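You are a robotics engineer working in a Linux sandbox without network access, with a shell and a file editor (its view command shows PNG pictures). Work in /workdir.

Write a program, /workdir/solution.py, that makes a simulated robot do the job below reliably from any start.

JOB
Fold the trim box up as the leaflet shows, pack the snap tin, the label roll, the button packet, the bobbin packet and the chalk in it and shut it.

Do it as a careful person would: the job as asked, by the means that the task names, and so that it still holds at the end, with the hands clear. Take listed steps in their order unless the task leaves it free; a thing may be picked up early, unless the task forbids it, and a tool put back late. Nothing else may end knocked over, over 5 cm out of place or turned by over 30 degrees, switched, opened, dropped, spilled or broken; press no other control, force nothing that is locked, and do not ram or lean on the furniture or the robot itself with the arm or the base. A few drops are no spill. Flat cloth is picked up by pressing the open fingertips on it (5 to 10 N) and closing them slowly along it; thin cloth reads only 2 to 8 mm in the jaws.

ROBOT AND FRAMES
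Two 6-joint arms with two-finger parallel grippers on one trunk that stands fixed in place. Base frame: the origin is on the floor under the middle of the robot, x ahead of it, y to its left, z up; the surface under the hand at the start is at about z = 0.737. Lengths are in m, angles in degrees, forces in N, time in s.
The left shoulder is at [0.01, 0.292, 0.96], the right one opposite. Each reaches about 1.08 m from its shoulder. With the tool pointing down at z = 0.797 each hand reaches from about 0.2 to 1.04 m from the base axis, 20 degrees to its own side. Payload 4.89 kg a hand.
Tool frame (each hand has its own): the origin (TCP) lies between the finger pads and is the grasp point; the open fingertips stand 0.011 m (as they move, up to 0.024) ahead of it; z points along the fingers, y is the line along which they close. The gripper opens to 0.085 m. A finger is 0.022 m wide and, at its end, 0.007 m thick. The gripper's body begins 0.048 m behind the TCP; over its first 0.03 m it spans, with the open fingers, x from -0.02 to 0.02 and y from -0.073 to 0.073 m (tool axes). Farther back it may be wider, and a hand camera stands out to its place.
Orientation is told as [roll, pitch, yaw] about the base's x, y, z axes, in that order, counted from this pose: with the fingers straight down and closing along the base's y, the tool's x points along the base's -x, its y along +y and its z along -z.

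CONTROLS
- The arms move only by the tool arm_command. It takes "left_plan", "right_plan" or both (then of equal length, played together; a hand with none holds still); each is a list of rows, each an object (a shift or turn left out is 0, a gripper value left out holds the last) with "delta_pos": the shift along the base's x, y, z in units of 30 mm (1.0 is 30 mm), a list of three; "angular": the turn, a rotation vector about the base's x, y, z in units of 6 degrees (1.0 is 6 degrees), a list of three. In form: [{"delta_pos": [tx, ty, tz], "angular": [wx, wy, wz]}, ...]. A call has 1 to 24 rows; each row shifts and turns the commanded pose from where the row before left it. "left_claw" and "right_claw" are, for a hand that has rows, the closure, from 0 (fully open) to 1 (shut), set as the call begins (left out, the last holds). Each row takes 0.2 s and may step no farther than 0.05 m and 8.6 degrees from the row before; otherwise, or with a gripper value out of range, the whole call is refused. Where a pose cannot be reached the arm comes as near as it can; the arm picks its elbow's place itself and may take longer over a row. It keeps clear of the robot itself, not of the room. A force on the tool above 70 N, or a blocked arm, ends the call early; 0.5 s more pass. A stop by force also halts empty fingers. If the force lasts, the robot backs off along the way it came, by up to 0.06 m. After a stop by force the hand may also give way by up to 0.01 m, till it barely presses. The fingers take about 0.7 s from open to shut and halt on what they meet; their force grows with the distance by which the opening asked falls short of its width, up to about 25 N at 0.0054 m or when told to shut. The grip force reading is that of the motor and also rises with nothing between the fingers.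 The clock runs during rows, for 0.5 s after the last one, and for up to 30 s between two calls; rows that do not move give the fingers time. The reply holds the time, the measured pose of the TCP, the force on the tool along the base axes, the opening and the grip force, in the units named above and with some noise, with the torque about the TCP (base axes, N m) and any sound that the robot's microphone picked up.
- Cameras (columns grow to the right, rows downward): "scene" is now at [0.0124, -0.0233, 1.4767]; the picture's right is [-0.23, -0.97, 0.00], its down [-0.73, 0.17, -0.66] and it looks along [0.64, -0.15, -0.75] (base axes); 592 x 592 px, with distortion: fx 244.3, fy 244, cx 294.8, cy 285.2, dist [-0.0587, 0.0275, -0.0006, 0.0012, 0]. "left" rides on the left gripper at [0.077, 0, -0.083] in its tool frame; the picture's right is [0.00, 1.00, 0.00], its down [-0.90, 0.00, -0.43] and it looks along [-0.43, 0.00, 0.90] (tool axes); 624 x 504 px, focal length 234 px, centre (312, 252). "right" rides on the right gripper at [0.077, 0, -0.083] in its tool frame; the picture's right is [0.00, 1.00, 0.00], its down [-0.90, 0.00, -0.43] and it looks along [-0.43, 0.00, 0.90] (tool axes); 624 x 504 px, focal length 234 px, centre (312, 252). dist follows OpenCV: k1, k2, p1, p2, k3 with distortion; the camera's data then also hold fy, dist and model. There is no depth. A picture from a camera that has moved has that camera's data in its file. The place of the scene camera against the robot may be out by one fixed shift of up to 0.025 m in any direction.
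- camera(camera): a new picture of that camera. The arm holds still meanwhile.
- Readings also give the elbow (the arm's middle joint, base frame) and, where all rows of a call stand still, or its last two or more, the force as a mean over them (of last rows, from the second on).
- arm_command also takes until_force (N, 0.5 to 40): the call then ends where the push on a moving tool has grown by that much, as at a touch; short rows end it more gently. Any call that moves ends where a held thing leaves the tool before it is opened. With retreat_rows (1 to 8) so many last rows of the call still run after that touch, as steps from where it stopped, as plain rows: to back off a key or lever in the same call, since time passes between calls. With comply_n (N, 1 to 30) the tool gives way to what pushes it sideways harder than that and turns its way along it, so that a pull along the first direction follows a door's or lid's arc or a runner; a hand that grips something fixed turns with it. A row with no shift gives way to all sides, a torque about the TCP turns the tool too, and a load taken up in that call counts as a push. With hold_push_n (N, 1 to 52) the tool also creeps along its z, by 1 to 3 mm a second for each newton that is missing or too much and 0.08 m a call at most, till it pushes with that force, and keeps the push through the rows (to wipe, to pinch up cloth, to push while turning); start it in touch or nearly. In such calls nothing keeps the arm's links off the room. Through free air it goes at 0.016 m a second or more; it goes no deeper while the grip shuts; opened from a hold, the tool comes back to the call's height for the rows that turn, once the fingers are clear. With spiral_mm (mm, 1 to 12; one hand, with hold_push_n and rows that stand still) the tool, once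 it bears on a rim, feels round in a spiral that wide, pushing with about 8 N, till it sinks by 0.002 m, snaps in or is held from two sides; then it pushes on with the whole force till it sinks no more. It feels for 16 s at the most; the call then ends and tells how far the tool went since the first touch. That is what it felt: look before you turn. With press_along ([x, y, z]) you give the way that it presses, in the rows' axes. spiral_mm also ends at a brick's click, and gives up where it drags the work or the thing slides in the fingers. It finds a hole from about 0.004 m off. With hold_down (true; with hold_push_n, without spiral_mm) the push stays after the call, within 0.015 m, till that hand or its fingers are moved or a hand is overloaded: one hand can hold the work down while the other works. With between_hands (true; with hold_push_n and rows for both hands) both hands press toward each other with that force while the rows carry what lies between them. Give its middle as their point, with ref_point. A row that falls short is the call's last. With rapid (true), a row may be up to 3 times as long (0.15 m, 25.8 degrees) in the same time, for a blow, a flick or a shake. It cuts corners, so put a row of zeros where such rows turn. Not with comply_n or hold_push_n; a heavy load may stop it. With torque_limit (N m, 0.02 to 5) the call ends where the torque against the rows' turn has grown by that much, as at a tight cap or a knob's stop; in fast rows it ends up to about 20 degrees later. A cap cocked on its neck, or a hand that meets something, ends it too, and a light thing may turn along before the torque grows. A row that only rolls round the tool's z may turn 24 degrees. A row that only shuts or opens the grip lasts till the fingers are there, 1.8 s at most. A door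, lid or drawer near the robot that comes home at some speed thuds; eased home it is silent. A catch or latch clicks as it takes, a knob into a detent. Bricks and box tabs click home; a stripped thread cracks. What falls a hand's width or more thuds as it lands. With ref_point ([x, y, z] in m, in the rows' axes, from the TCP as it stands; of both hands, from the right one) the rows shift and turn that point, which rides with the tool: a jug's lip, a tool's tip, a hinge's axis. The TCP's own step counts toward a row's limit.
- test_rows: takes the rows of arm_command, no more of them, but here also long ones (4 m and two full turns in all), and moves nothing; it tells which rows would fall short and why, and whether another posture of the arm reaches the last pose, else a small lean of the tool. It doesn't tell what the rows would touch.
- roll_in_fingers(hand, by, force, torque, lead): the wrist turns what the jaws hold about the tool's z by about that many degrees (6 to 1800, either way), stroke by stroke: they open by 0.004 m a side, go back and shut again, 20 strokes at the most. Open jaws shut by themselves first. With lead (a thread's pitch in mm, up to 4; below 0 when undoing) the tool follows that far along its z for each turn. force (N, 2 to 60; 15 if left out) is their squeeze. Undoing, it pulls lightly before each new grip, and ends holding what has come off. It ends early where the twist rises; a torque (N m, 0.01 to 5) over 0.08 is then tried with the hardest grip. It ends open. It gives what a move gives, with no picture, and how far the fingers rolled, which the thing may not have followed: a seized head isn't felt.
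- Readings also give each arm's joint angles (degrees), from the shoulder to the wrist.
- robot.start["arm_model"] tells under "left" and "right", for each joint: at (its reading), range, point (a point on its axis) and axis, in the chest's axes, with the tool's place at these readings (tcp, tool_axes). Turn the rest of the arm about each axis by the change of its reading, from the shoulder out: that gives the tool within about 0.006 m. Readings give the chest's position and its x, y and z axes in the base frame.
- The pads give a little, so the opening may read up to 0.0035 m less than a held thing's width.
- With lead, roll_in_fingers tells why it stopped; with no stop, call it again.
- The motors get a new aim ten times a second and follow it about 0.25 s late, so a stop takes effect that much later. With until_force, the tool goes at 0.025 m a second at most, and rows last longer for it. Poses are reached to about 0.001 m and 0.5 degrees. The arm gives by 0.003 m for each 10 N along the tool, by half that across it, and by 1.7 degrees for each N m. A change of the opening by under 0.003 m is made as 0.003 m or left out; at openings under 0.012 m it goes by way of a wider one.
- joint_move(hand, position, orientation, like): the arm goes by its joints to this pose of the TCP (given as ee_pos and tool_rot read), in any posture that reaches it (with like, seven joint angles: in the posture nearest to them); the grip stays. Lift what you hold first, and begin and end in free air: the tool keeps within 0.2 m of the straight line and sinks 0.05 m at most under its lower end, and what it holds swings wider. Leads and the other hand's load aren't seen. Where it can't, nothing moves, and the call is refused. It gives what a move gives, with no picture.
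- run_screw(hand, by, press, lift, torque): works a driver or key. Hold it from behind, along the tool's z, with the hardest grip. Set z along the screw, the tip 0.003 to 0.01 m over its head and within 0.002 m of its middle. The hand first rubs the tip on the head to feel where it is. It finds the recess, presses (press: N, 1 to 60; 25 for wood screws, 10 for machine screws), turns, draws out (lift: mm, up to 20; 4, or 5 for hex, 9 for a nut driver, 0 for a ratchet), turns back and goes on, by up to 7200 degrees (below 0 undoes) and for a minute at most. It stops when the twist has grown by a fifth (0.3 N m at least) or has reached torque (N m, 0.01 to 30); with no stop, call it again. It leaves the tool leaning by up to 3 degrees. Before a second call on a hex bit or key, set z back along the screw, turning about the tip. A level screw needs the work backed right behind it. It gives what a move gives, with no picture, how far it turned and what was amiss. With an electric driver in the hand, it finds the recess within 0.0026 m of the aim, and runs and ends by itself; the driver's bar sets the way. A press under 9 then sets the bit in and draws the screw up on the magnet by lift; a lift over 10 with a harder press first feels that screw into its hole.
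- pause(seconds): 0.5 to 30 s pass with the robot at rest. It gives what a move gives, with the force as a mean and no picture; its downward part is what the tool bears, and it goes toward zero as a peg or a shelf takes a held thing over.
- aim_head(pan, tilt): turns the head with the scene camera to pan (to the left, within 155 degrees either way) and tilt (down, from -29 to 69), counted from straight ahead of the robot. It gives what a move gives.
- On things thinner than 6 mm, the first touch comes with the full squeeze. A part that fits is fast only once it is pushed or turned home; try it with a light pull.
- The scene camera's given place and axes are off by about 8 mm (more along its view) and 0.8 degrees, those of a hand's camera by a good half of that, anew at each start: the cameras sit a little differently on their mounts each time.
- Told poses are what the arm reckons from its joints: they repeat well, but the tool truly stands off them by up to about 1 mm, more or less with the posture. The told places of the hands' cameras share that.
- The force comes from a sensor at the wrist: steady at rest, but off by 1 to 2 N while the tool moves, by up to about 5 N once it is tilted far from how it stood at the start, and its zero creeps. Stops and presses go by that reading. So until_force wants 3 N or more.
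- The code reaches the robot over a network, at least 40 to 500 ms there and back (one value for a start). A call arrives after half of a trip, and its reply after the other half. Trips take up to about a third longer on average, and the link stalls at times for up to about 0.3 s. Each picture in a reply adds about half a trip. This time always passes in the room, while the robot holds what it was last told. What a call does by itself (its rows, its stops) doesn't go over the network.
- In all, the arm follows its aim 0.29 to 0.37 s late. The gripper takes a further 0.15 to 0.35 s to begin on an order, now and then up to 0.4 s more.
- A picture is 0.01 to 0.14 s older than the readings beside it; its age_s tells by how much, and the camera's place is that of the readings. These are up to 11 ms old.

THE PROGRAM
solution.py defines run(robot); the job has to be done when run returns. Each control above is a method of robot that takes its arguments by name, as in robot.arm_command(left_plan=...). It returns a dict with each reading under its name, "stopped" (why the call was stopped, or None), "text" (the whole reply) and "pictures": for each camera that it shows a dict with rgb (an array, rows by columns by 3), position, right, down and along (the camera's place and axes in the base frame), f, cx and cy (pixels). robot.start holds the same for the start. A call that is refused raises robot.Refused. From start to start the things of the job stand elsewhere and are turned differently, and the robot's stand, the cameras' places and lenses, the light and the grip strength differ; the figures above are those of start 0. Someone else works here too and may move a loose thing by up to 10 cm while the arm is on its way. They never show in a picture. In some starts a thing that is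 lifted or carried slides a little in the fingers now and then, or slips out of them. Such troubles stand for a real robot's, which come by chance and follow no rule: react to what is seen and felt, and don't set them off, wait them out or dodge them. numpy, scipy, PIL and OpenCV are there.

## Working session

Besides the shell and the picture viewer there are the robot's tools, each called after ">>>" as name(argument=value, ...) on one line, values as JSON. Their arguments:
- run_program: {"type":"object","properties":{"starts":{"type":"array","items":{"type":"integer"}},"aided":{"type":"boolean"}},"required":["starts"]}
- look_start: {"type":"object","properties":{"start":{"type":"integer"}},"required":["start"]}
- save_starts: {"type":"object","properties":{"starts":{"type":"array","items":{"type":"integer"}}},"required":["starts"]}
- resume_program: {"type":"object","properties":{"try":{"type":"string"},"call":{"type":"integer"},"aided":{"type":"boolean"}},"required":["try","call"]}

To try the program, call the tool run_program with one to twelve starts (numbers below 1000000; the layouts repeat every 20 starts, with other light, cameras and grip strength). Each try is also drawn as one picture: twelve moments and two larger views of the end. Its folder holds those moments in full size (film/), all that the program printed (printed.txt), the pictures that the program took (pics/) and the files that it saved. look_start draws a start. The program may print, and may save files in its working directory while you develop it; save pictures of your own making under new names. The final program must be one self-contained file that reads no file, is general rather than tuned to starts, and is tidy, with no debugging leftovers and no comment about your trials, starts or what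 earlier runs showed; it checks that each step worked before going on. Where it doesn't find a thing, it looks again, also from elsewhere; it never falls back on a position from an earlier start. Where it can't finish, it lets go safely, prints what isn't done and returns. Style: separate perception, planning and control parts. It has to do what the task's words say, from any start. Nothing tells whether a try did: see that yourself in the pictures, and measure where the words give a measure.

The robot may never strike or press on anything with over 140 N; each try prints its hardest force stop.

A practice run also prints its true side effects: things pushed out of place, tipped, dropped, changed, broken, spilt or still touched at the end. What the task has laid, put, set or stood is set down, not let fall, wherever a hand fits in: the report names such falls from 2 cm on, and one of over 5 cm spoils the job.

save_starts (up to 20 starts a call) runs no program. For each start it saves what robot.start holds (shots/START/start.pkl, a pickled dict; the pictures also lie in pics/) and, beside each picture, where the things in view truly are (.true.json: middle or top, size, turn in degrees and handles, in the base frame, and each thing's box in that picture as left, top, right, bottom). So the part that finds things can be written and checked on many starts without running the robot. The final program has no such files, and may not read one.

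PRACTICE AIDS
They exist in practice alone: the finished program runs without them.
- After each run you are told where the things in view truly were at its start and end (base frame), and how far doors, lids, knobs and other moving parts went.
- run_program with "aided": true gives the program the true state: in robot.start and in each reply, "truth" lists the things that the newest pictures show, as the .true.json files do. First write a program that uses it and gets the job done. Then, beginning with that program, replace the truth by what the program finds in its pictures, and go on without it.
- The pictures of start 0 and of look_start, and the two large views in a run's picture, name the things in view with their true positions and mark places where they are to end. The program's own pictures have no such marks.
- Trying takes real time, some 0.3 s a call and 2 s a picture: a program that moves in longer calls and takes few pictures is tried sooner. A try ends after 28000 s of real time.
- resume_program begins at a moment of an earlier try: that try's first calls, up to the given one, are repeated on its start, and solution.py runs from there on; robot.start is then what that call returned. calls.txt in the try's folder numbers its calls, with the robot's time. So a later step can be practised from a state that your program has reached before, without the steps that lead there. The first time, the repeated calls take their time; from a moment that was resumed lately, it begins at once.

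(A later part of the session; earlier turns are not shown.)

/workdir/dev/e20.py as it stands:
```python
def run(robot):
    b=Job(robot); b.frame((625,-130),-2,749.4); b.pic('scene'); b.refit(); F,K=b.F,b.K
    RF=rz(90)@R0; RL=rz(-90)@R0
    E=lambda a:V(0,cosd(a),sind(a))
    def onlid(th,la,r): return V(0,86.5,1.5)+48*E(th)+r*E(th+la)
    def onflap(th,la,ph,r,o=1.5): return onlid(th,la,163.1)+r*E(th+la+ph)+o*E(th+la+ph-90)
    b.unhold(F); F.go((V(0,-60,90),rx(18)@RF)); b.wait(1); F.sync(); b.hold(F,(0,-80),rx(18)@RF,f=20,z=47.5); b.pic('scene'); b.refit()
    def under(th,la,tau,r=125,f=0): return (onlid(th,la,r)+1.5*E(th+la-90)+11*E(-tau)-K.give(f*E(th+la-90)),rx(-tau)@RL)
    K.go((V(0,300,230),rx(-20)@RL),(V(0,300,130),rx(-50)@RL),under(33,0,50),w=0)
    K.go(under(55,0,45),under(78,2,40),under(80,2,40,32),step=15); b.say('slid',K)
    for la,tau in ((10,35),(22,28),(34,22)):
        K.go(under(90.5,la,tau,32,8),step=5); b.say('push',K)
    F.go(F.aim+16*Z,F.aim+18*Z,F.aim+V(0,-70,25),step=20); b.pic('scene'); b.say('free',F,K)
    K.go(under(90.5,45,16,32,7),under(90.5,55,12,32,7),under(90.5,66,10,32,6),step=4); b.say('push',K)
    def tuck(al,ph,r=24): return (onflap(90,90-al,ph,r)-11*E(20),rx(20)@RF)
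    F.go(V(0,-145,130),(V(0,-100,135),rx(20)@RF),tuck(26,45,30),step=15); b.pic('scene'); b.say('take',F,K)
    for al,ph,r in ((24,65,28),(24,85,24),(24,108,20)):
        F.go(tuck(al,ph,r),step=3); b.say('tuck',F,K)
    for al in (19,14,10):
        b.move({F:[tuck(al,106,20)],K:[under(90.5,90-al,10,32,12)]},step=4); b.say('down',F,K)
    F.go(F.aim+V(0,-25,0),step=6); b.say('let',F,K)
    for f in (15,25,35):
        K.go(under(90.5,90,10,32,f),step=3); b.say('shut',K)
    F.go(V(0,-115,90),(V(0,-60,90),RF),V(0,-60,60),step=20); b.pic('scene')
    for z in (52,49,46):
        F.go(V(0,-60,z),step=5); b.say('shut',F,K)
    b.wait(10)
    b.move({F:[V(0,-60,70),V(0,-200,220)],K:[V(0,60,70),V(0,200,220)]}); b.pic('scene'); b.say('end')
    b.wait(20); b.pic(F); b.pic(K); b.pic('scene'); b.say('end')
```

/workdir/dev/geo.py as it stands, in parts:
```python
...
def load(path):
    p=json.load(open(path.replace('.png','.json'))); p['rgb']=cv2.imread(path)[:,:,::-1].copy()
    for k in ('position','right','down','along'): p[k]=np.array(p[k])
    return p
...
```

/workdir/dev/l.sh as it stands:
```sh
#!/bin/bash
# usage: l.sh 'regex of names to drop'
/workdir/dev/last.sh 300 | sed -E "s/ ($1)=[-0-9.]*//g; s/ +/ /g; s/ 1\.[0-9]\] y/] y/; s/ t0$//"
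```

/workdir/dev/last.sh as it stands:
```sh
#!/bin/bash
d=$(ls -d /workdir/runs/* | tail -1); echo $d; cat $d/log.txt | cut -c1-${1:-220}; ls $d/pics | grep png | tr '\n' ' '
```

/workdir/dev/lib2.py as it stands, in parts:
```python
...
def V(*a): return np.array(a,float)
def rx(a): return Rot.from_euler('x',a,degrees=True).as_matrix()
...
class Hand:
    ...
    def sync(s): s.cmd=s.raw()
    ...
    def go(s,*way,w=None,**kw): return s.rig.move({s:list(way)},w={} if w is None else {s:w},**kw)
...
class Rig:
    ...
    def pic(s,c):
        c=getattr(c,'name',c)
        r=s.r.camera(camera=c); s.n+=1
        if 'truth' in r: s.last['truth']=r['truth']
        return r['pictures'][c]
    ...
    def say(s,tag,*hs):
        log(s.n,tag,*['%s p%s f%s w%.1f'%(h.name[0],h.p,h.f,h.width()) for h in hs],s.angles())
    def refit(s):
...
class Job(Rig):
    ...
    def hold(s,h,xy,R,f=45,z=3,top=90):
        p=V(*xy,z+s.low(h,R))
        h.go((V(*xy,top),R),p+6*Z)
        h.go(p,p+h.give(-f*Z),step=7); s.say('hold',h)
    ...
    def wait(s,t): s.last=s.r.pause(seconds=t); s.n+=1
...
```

```bash
cd /workdir && dev/l.sh '.fe|iw|wt|fw|.s|.be|.lw' | sed 's/ w0.0//g'; tail -1 runs/039_start19/calls.txt
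```

```text
/workdir/runs/039_start19
frame 620.3 -125.9 -1.33 z 749.4
 DESYNC 2 right [ -2.2 -2.8 -12.6] 
6 hold r p[ 0.6 -79.9 52.9] f[ 1.9 0. -25.9] lf=44.1 box[-1.2 -2.1] y-1
frame 618.7 -127.9 -1.22 z 749.4
9 slid l p[ -0.4 110.1 72.5] f[-1.3 -2. -0.5] l=4.5 bw=78.2 box[ 0.3 -0.1] y-1
10 push l p[-0.3 89.5 74.4] f[-2.8 -5.2 -1.5] l=11.2 bw=90.6 box[ 0.3 -0.1 2.6] y-1
11 push l p[-0.5 84.3 73.2] f[-0.3 -5.7 -2.2] l=23 bw=90.6 box[ 0.3 -0.1] y-1
12 push l p[-0.3 78.6 71.4] f[-2.4 -5.8 -1.4] l=36.1 bw=90.6 box[ 0.3 -0.1] y-1
14 free r p[ -0.5 -147.7 67.3] f[ 1. -0.4 -0.3] l p[-0.6 77. 69.8] f[-1.5 -1.3 0. ] l=17.7 bw=64.8 box[ 0.6 -60.1] y-1
15 push l p[-1.1 67.5 58.3] f[-0.6 -0.3 -0.3] l=18.3 bw=63.6 box[ 0.3 -94.1] y-1
17 take r p[ 0.5 -99.3 109.3] f[ 0.8 0.1 -0.4] l p[-1.1 67.6 58.4] f[-0.6 -0.4 -0.6] l=18 bw=62.6 box[ 0.4 -98.1] y-1
18 tuck r p[ 0.3 -95.2 94.7] f[ 1.1 -0.1 -0.3] l p[-1.1 67.5 58.3] f[-0.8 -0.3 -0.4] l=17.9 bw=62.1 box[ 0.4 -99.1] y-1
19 tuck r p[ -0.1 -85.6 91.8] f[1. 0.4 0. ] l p[-1.1 67.5 58.3] f[-0.6 -0.4 -0.8] l=17.8 bw=61.8 box[ 0.4 -101.1] y-1
20 tuck r p[ 0.2 -76.7 92.6] f[ 0.7 0.4 -0.3] l p[-1.1 67.5 58.3] f[-0.6 -0.4 -0.8] l=17.8 bw=61.6 box[ 0.4 -101.1] y-1
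21 down r p[ -0.3 -80.9 79.4] f[ 1. 0.1 -0.5] l p[-2.1 66.7 52.7] f[-0.7 -0.4 -1.1] l=17.7 bw=61.3 box[ 0.5 -103.1] y-1
22 down r p[ -0.4 -83.5 65.5] f[ 1.1 0. -0.6] l p[-2.3 65.8 50. ] f[-1.2 -0.2 -0.3] l=17.6 bw=61 box[ 0.5 -104.1] y-1
23 down r p[ -0.2 -84.3 54.7] f[ 0.6 -0.2 -0.1] l p[-2.3 66.1 47.8] f[-0.9 -0.3 -0.6] l=17.5 bw=60.8 box[ 0.5 -105.1] y-1
24 let r p[ 0.3 -109.5 54.5] f[ 1. 0.4 -0.4] l p[-2.3 66. 47.9] f[-0.9 -0.3 -0.7] l=17.5 bw=60.4 box[ 0.6 -107.1] y-1
25 shut l p[-2.2 65.9 40.4] f[-0.7 -0.5 -0.6] l=17.3 bw=59.9 box[ 0.6 -107.1] y-1
26 shut l p[-3.4 65.9 35.3] f[-1.1 -0.7 -0.3] l=17.2 bw=59.4 box[ 0.6 -108.1] y-1
27 shut l p[-4.2 66.8 30. ] f[-1.3 -0.7 -0.6] l=17 bw=58.6 box[ -0.4 -109.2] y-1
30 shut r p[ -0.1 -60.4 52.1] f[ 0.1 -0.2 0.4] l p[-4.1 66.8 29.6] f[-1.2 -0.4 0. ] bw=57.8 l=16.9 box[ -0.3 -112.2] y-1
31 shut r p[ -0.2 -60.4 49.3] f[ 0. -0.1 0.4] l p[-4.1 66.8 29.6] f[-1. -0.5 -0.2] bw=57.6 l=16.8 box[ -0.3 -113.2] y-1
32 shut r p[ -0.1 -60.4 46.4] f[ 0.4 -0.2 0.4] l p[-4.2 66.8 29.6] f[-1.3 -0.5 0. ] bw=57.5 l=16.8 box[ -0.3 -113.2] y-1
35 end lf=44.4 l=13.1 box[ 0.9 -123.1] y-1
39 end lf=44.4 l=13.1 box[ 0.9 -123.1] y-1
230_scene.png 231_scene.png 237_scene.png 244_scene.png 247_scene.png 259_scene.png 265_scene.png 267_right.png 269_left.png 270_scene.png 221 417.2 s camera
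```

```bash
cd /workdir && python3 - <<'EOF'
s=open('dev/e20.py').read()
s=s.replace("F.go((V(0,-60,90),rx(18)@RF)); b.wait(1); F.sync(); b.hold(F,(0,-80),rx(18)@RF,f=20,z=47.5)","F.go((V(0,-60,90),rx(40)@RF)); b.wait(1); F.sync(); b.pic('scene'); b.refit(); b.hold(F,(0,-75.5),rx(40)@RF,f=20,z=51)")
s=s.replace("((10,35),(22,28),(34,22))","((10,35),(34,22),(55,12))").replace("K.go(under(90.5,45,16,32,7),under(90.5,55,12,32,7),","K.go(")
s=s.replace("b.say('free',F,K)\n","b.say('free',F,K)\n    if np.linalg.norm(K.f)<2: return\n")
open('dev/e20.py','w').write(s)
EOF
cat dev/lib2.py dev/e20.py > solution.py
```

```text
(no output)
```

>>> resume_program(try="runs/035_start19", call=182, aided=true)

```text
start 19: the program ran to its end; ended at 417 s after 40 calls; force stops 0; side effects: none; picture: runs/040_start19/film.png
truly, at the start (base frame, m): trim box middle [0.625, -0.13, 0.751], turned -2.0 degrees; snap tin middle [0.608, -0.37, 0.759], turned 141.0 degrees; trim box inside top [0.625, -0.128, 0.753], turned -2.0 degrees; label roll middle [0.634, 0.273, 0.76], turned 129.0 degrees; button packet middle [0.475, -0.363, 0.76], turned -119.0 degrees; bobbin packet middle [0.776, -0.394, 0.76], turned 1.0 degrees; chalk middle [0.928, 0.217, 0.758], turned -156.0 degrees; trim box left lid wing middle [0.527, 0.093, 0.751], turned to 0.0 degrees (shut 90.0, open 0.0); trim box lid middle [0.632, 0.086, 0.751], turned to 0.0 degrees (shut 90.0, open 0.0); trim box lid flap middle [0.635, 0.187, 0.751], turned to 0.0 degrees (shut 90.0, open 0.0); trim box left back ear middle [0.513, -0.016, 0.751], turned to 0.0 degrees (shut 90.0, open 0.0); trim box back wall middle [0.629, -0.019, 0.751], turned to -0.0 degrees (shut 90.0, open 0.0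); trim box right lid wing middle [0.738, 0.086, 0.751], turned to 0.0 degrees (shut 90.0, open 0.0); trim box left front ear middle [0.506, -0.239, 0.751], turned to -0.0 degrees (shut 90.0, open 0.0); trim box inner wall middle [0.62, -0.295, 0.751], turned to 0.0 degrees (shut 90.0, open 0.0); trim box wall top middle [0.621, -0.268, 0.751], turned to -0.0 degrees (shut 90.0, open 0.0)
truly, at the end (base frame, m): snap tin middle [0.608, -0.371, 0.759], turned 141.0 degrees; label roll middle [0.634, 0.273, 0.76], turned 129.0 degrees; button packet middle [0.475, -0.363, 0.76], turned -119.0 degrees; bobbin packet middle [0.776, -0.394, 0.76], turned 1.0 degrees; chalk middle [0.928, 0.217, 0.758], turned -156.0 degrees; trim box wall top middle [0.616, -0.215, 0.799], turned to 93.6 degrees (shut 90.0, open 0.0); trim box front wall middle [0.616, -0.218, 0.775], turned to 89.4 degrees (shut 90.0, open 0.0); trim box inner wall middle [0.616, -0.211, 0.775], turned to 85.8 degrees (shut 90.0, open 0.0); trim box back wall middle [0.62, -0.044, 0.775], turned to 87.5 degrees (shut 90.0, open 0.0); trim box lid middle [0.618, -0.124, 0.796], turned to 94.8 degrees (shut 90.0, open 0.0); trim box right side middle [0.71, -0.133, 0.775], turned to 89.6 degrees (shut 90.0, open 0.0); trim box left side middle [0.526, -0.129, 0.775], turned to 89.6 degrees (shut 90.0, open 0.0); leaflet middle [0.907, -0.156, 0.882], turned -96.0 degrees
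truly, parts that move: trim box left lid wing turns from 90 (shut) to 0 (open) degrees: 0 at the start, 0 to 93.2 on the way, 92.5 at the end; trim box lid turns from 90 (shut) to 0 (open) degrees: 0 at the start, -0.4 to 94.8 on the way, 94.8 at the end; trim box lid flap turns from 90 (shut) to 0 (open) degrees: 0 at the start, 0 to 100 on the way, 84.5 at the end; trim box left back ear turns from 90 (shut) to 0 (open) degrees: 0 at the start, 0 to 90.1 on the way, 89.4 at the end; trim box back wall turns from 90 (shut) to 0 (open) degrees: -0 at the start, -0 to 90.6 on the way, 87.5 at the end; trim box right lid wing turns from 90 (shut) to 0 (open) degrees: 0 at the start, 0 to 92.5 on the way, 92.5 at the end; trim box left front ear turns from 90 (shut) to 0 (open) degrees: -0 at the start, -0 to 89.8 on the way, 89.6 at the end; trim box inner wall turns from 90 (shut) to 0 (open) degrees: 0 at the start, 0 to 85.8 on the way, 85.8 at the end
```

```bash
cd /workdir && dev/l.sh '.fe|iw|wt|fw|.s|.be|.lw' | sed 's/ w0.0//g'; tail -1 runs/040_start19/calls.txt
```

```text
/workdir/runs/040_start19
frame 620.3 -125.9 -1.33 z 749.4
 DESYNC 2 right [ -2.2 -2.8 -12.6] 
frame 618.7 -127.9 -1.22 z 749.4
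7 hold r p[ -0.7 -75.5 57.3] f[ 3.1 1.9 -20.2] lf=44.1 box[ 0.3 -0.1] y-1
frame 618.7 -127.9 -1.22 z 749.4
10 slid l p[ -0.5 109.4 72.4] f[-1.9 -2.5 -0.7] l=4.5 bw=78.8 box[ 0.3 -0.1] y-1
11 push l p[-0.3 89.3 73.5] f[-2.8 -5.2 -0.6] l=12.3 bw=90.6 box[ 0.3 -0.1] y-1
12 push l p[-0.5 78.7 71.5] f[-2.3 -5.8 -1.7] l=35.7 bw=90.6 box[ 0.3 -0.1 2.6] y-1
13 push l p[-0.8 71. 64.4] f[-1.4 -4.3 -2.4] lf=44.2 l=58.6 bw=90.6 box[ 0.3 -0.1] y-1
15 free r p[ -1.9 -145. 76.1] f[ 1.7 0.2 -1.2] l p[-0.8 69.5 64.5] f[-0.7 -2. -3.7] l=57.8 bw=90.5 lf=44.2 box[ 0.3 -2.1] y-1
16 push l p[ 0.2 67.2 60.4] f[-0.8 -1.1 -4.2] bw=90.5 l=66.7 lf=44.2 box[ 0.3 -2.1] y-1
18 take r p[ -0.4 -99.5 109.2] f[ 1.5 0.5 -0.3] l p[ 0.1 67.1 60.1] f[-0.9 -0.6 -3.5] lf=44.2 bw=90.5 l=67.3 box[ 0.3 -2.1] y-1
19 tuck r p[ 0.1 -94.7 95.2] f[ 0.7 0.7 -0.8] l p[-0.1 67.3 59.7] f[-1.1 -0.5 -3.2] lf=53.9 bw=90.1 l=68.9 box[ 0.3 -2.1] y-1
20 tuck r p[ -0.5 -86.9 92. ] f[ 1.5 3.9 -1.1] l p[-0.1 68.5 59.1] f[-1.1 -3.1 -2.7] lf=71.8 bw=88.7 l=71.2 box[ 0.3 -2.1] y-1
21 tuck r p[ -0.5 -78.4 92.7] f[-0.1 6.7 -1. ] l p[ 0.1 69.1 60.3] f[-0.7 -5.8 -5.3] lf=100 bw=86.4 l=72.1 box[ 0.3 -2.1] y-1
22 down r p[ -0.8 -81.9 78.4] f[ 0.1 5.2 -0.5] l p[ 0.2 67.9 57.6] f[ -1.3 -5.4 -10.3] lf=99.9 bw=86.4 l=77.2 box[ 0.3 -2.1] y-1
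23 down r p[ -0.6 -84. 65.3] f[ 0.6 5.3 -0.5] l p[ 0.2 67.2 54.8] f[ -1.5 -4.3 -10.4] lf=99.8 bw=86.3 l=82.1 box[ 0.3 -2.1] y-1
24 down r p[ -0.7 -85.4 54.6] f[ 1.5 5.8 -0.7] l p[-0. 67. 53.6] f[ -1.1 -3.7 -12.6] lf=99.8 bw=86.7 l=85.5 box[ 0.3 -2.1] y-1
25 let r p[ -0.8 -108.7 54.4] f[ 0.6 -0.2 0. ] l p[-0. 66.4 53.6] f[ -1.5 -2.9 -12.6] lf=91.4 bw=87.1 l=85 box[ 0.3 -2.1] y-1
26 shut l p[ 0.1 65.7 51.8] f[ 0.3 -1.8 -22.6] bw=87.6 lf=84.7 l=94.7 box[ 0.3 -2.1] y-1
27 shut l p[ 0.1 65.7 51.7] f[ 1.2 -1.5 -33.5] bw=87.5 lf=84.5 l=94.8 box[ 0.3 -2.1] y-1
28 shut l p[ 0.3 65.7 51.6] f[ 1.2 -2.3 -42.8] bw=87.5 lf=84.5 l=94.8 box[ 0.3 -2.1] y-2
31 shut r p[ -1.3 -60.3 51.9] f[ 0.2 -0.3 0.4] l p[ 0.4 65.6 51.6] f[ 0.9 -2. -42.9] bw=87.5 lf=84.5 l=94.8 box[ 0.3 -2.1] y-2
32 shut r p[ -1.9 -60.3 48.8] f[ 0.3 -0.5 0.3] l p[ 0.4 65.6 51.6] f[ 0.8 -1.9 -43. ] bw=87.5 lf=84.5 l=94.8 box[ 0.3 -2.1] y-2
33 shut r p[ -1.2 -60.2 46.4] f[ 0.3 -0.5 -0.1] l p[ 0.5 65.6 51.6] f[ 0.7 -2. -42.9] lf=84.5 bw=87.5 l=94.8 box[ 0.3 -2.1] y-2
36 end bw=87.5 lf=84.5 l=94.8 box[-0.6 -3.1] y-1
40 end bw=87.5 l=94.8
230_scene.png 231_scene.png 235_scene.png 238_scene.png 245_scene.png 248_scene.png 260_scene.png 266_scene.png 268_right.png 269_left.png 271_scene.png 222 417.0 s camera
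```

```bash
cd /workdir
python3 - <<'EOF'
import json,glob
for s in range(20):
    T={}
    for f in glob.glob(f'shots/{s}/pics/*.true.json'):
        d=json.load(open(f))
        for t in (d if isinstance(d,list) else d['things']): T[t['name']]=t
    b=T['trim box']; o='%2d box %4d %4d y%4d z%d|'%(s,b['centre'][0]*1e3,b['centre'][1]*1e3,b['yaw'],b['foot_top_z'][0]*1e3)
    for n in ('snap tin','label roll','button packet','bobbin packet','chalk','leaflet'):
        t=T.get(n); o+=' %s(%d,%d)'%(n[:2],t['centre'][0]*1e3,t['centre'][1]*1e3) if t else ' %s?'%n[:2]
    print(o,[n for n in T if not n.startswith('trim') and n not in('snap tin','label roll','button packet','bobbin packet','chalk','leaflet')])
    if s==0: S={}
    for n,t in T.items():
        if 'size' in t: S.setdefault(n,set()).add(tuple(t['size']))
print(S)
EOF
cat dev/geo.py; python3 - <<'EOF'
from PIL import Image
W=Image.new('RGB',(5*400,4*260))
for s in range(20):
    im=Image.open(f'/workdir/shots/{s}/pics/000_scene.png').crop((96,150,496,410)); W.paste(im,(s%5*400,s//5*260))
W.save('/workdir/pics/m.png')
EOF
```

```text
 0 box  723 -139 y -12 z737| sn(541,-258) la(608,227) bu(540,-416) bo(622,-542) ch(880,251) le? []
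 1 box  811  -10 y   6 z742| sn(791,-304) la(883,436) bu(896,-273) bo(990,-317) ch(935,339) le? []
 2 box  584 -109 y -20 z749| sn(495,-381) la(668,364) bu(407,-339) bo(788,-352) ch(895,278) le? []
 3 box  746   84 y  16 z744| sn(662,-219) la(990,493) bu(737,-271) bo(884,-197) ch(773,522) le? []
 4 box  799  -30 y  21 z740| sn(858,-300) la(913,305) bu(645,-339) bo(696,-429) ch(918,427) le? []
 5 box  683    9 y   9 z737| sn(654,-256) la(554,380) bu(548,-209) bo(834,-306) ch(791,458) le? []
 6 box  706    1 y -20 z740| sn(784,-383) la(569,175) bu(552,-216) bo(678,-284) ch(755,407) le? []
 7 box  639  173 y-155 z735| sn(958,-143) la(519,434) bu(873,-200) bo(735,-333) ch(658,470) le? []
 8 box  692  -73 y  12 z744| sn(877,-319) la(726,370) bu(761,-325) bo(668,-472) ch(860,203) le? []
 9 box  760  -44 y -23 z746| sn(695,-342) la(649,434) bu(785,-443) bo(897,-372) ch(661,306) le? []
10 box  623  198 y 174 z739| sn(839,-234) la(611,542) bu(762,-264) bo(526,-207) ch(489,429) le? []
11 box  683   35 y  22 z732| sn(593,-337) la(874,347) bu(619,-246) bo(748,-279) ch(655,402) le? []
12 box  657  -57 y -28 z739| sn(537,-398) la(472,45) bu(666,-461) bo(819,-268) ch(925,231) le? []
13 box  837   64 y 180 z733| sn(715,-384) la(783,359) bu(844,-384) bo(622,-471) ch(671,259) le? []
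14 box  738  -31 y -24 z740| sn(747,-355) la(936,417) bu(638,-314) bo(843,-399) ch(686,352) le? []
15 box  746  106 y 172 z736| sn(1056,-324) la(702,375) bu(890,-279) bo(971,-130) ch(967,18) le? []
16 box  692   83 y -12 z749| sn(670,-201) la(506,303) bu(650,-318) bo(907,-120) ch(740,498) le? []
17 box  684  -89 y   7 z749| sn(701,-351) la(585,411) bu(869,-429) bo(874,29) ch(707,317) le? []
18 box  705  -21 y   1 z737| sn(634,-317) la(775,403) bu(916,-463) bo(688,-470) ch(974,286) le? []
19 box  625 -130 y  -2 z750| sn(608,-370) la(634,273) bu(475,-363) bo(776,-394) ch(928,217) le? []
{'trim box': {(0.183, 0.173, 0.003)}, 'snap tin': {(0.052, 0.052, 0.019)}, 'trim box inside': {(0.156, 0.136)}, 'label roll': {(0.05, 0.05, 0.02)}, 'button packet': {(0.06, 0.042, 0.02)}, 'bobbin packet': {(0.07, 0.03, 0.021)}, 'chalk': {(0.055, 0.048, 0.017)}}
import numpy as np, cv2, pickle, json
def Kof(p):
    return np.array([[p['f'],0,p['cx']],[0,p.get('fy',p['f']),p['cy']],[0,0,1.]])
def rays(p,uv):
    uv=np.asarray(uv,float).reshape(-1,1,2)
    n=cv2.undistortPoints(uv,Kof(p),np.asarray(p.get('dist',np.zeros(5)),float)).reshape(-1,2)
    return n[:,:1]*np.asarray(p['right'])+n[:,1:]*np.asarray(p['down'])+np.asarray(p['along'])
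def hit(p,uv,z):
    r=rays(p,uv); o=np.asarray(p['position'])
    return o+r*((z-o[2])/r[:,2:3])
def proj(p,P):
    P=np.asarray(P,float).reshape(-1,3)-np.asarray(p['position'])
    c=np.stack([P@np.asarray(p['right']),P@np.asarray(p['down']),P@np.asarray(p['along'])],1)
    uv,_=cv2.projectPoints(c,np.zeros(3),np.zeros(3),Kof(p),np.asarray(p.get('dist',np.zeros(5)),float))
    return uv.reshape(-1,2)
def start(s): return pickle.load(open(f'/workdir/shots/{s}/start.pkl','rb'))
def truth(s):
    T={}
    for c in ['scene','left','right']:
        for t in json.load(open(f'/workdir/shots/{s}/pics/000_{c}.true.json'))['things']: T[t['name']]=t
    return T
def load(path):
    p=json.load(open(path.replace('.png','.json'))); p['rgb']=cv2.imread(path)[:,:,::-1].copy()
    for k in ('position','right','down','along'): p[k]=np.array(p[k])
    return p
def rect(p,c,yaw,z,xr=(-.16,.16),yr=(-.22,.36),s=0.0004):
    y=np.radians(yaw)
    Y,X=np.meshgrid(np.arange(yr[0],yr[1],s),np.arange(xr[0],xr[1],s))
    P=np.stack([c[0]+X*np.cos(y)-Y*np.sin(y),c[1]+X*np.sin(y)+Y*np.cos(y),X*0+z],-1)-p['position']
    d=P@p['along']; u=p['cx']+p['f']*(P@p['right'])/d; v=p['cy']+p['f']*(P@p['down'])/d
    u[d<0]=-1
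    return cv2.remap(p['rgb'],(u-.5).astype('f4'),(v-.5).astype('f4'),cv2.INTER_CUBIC)
```

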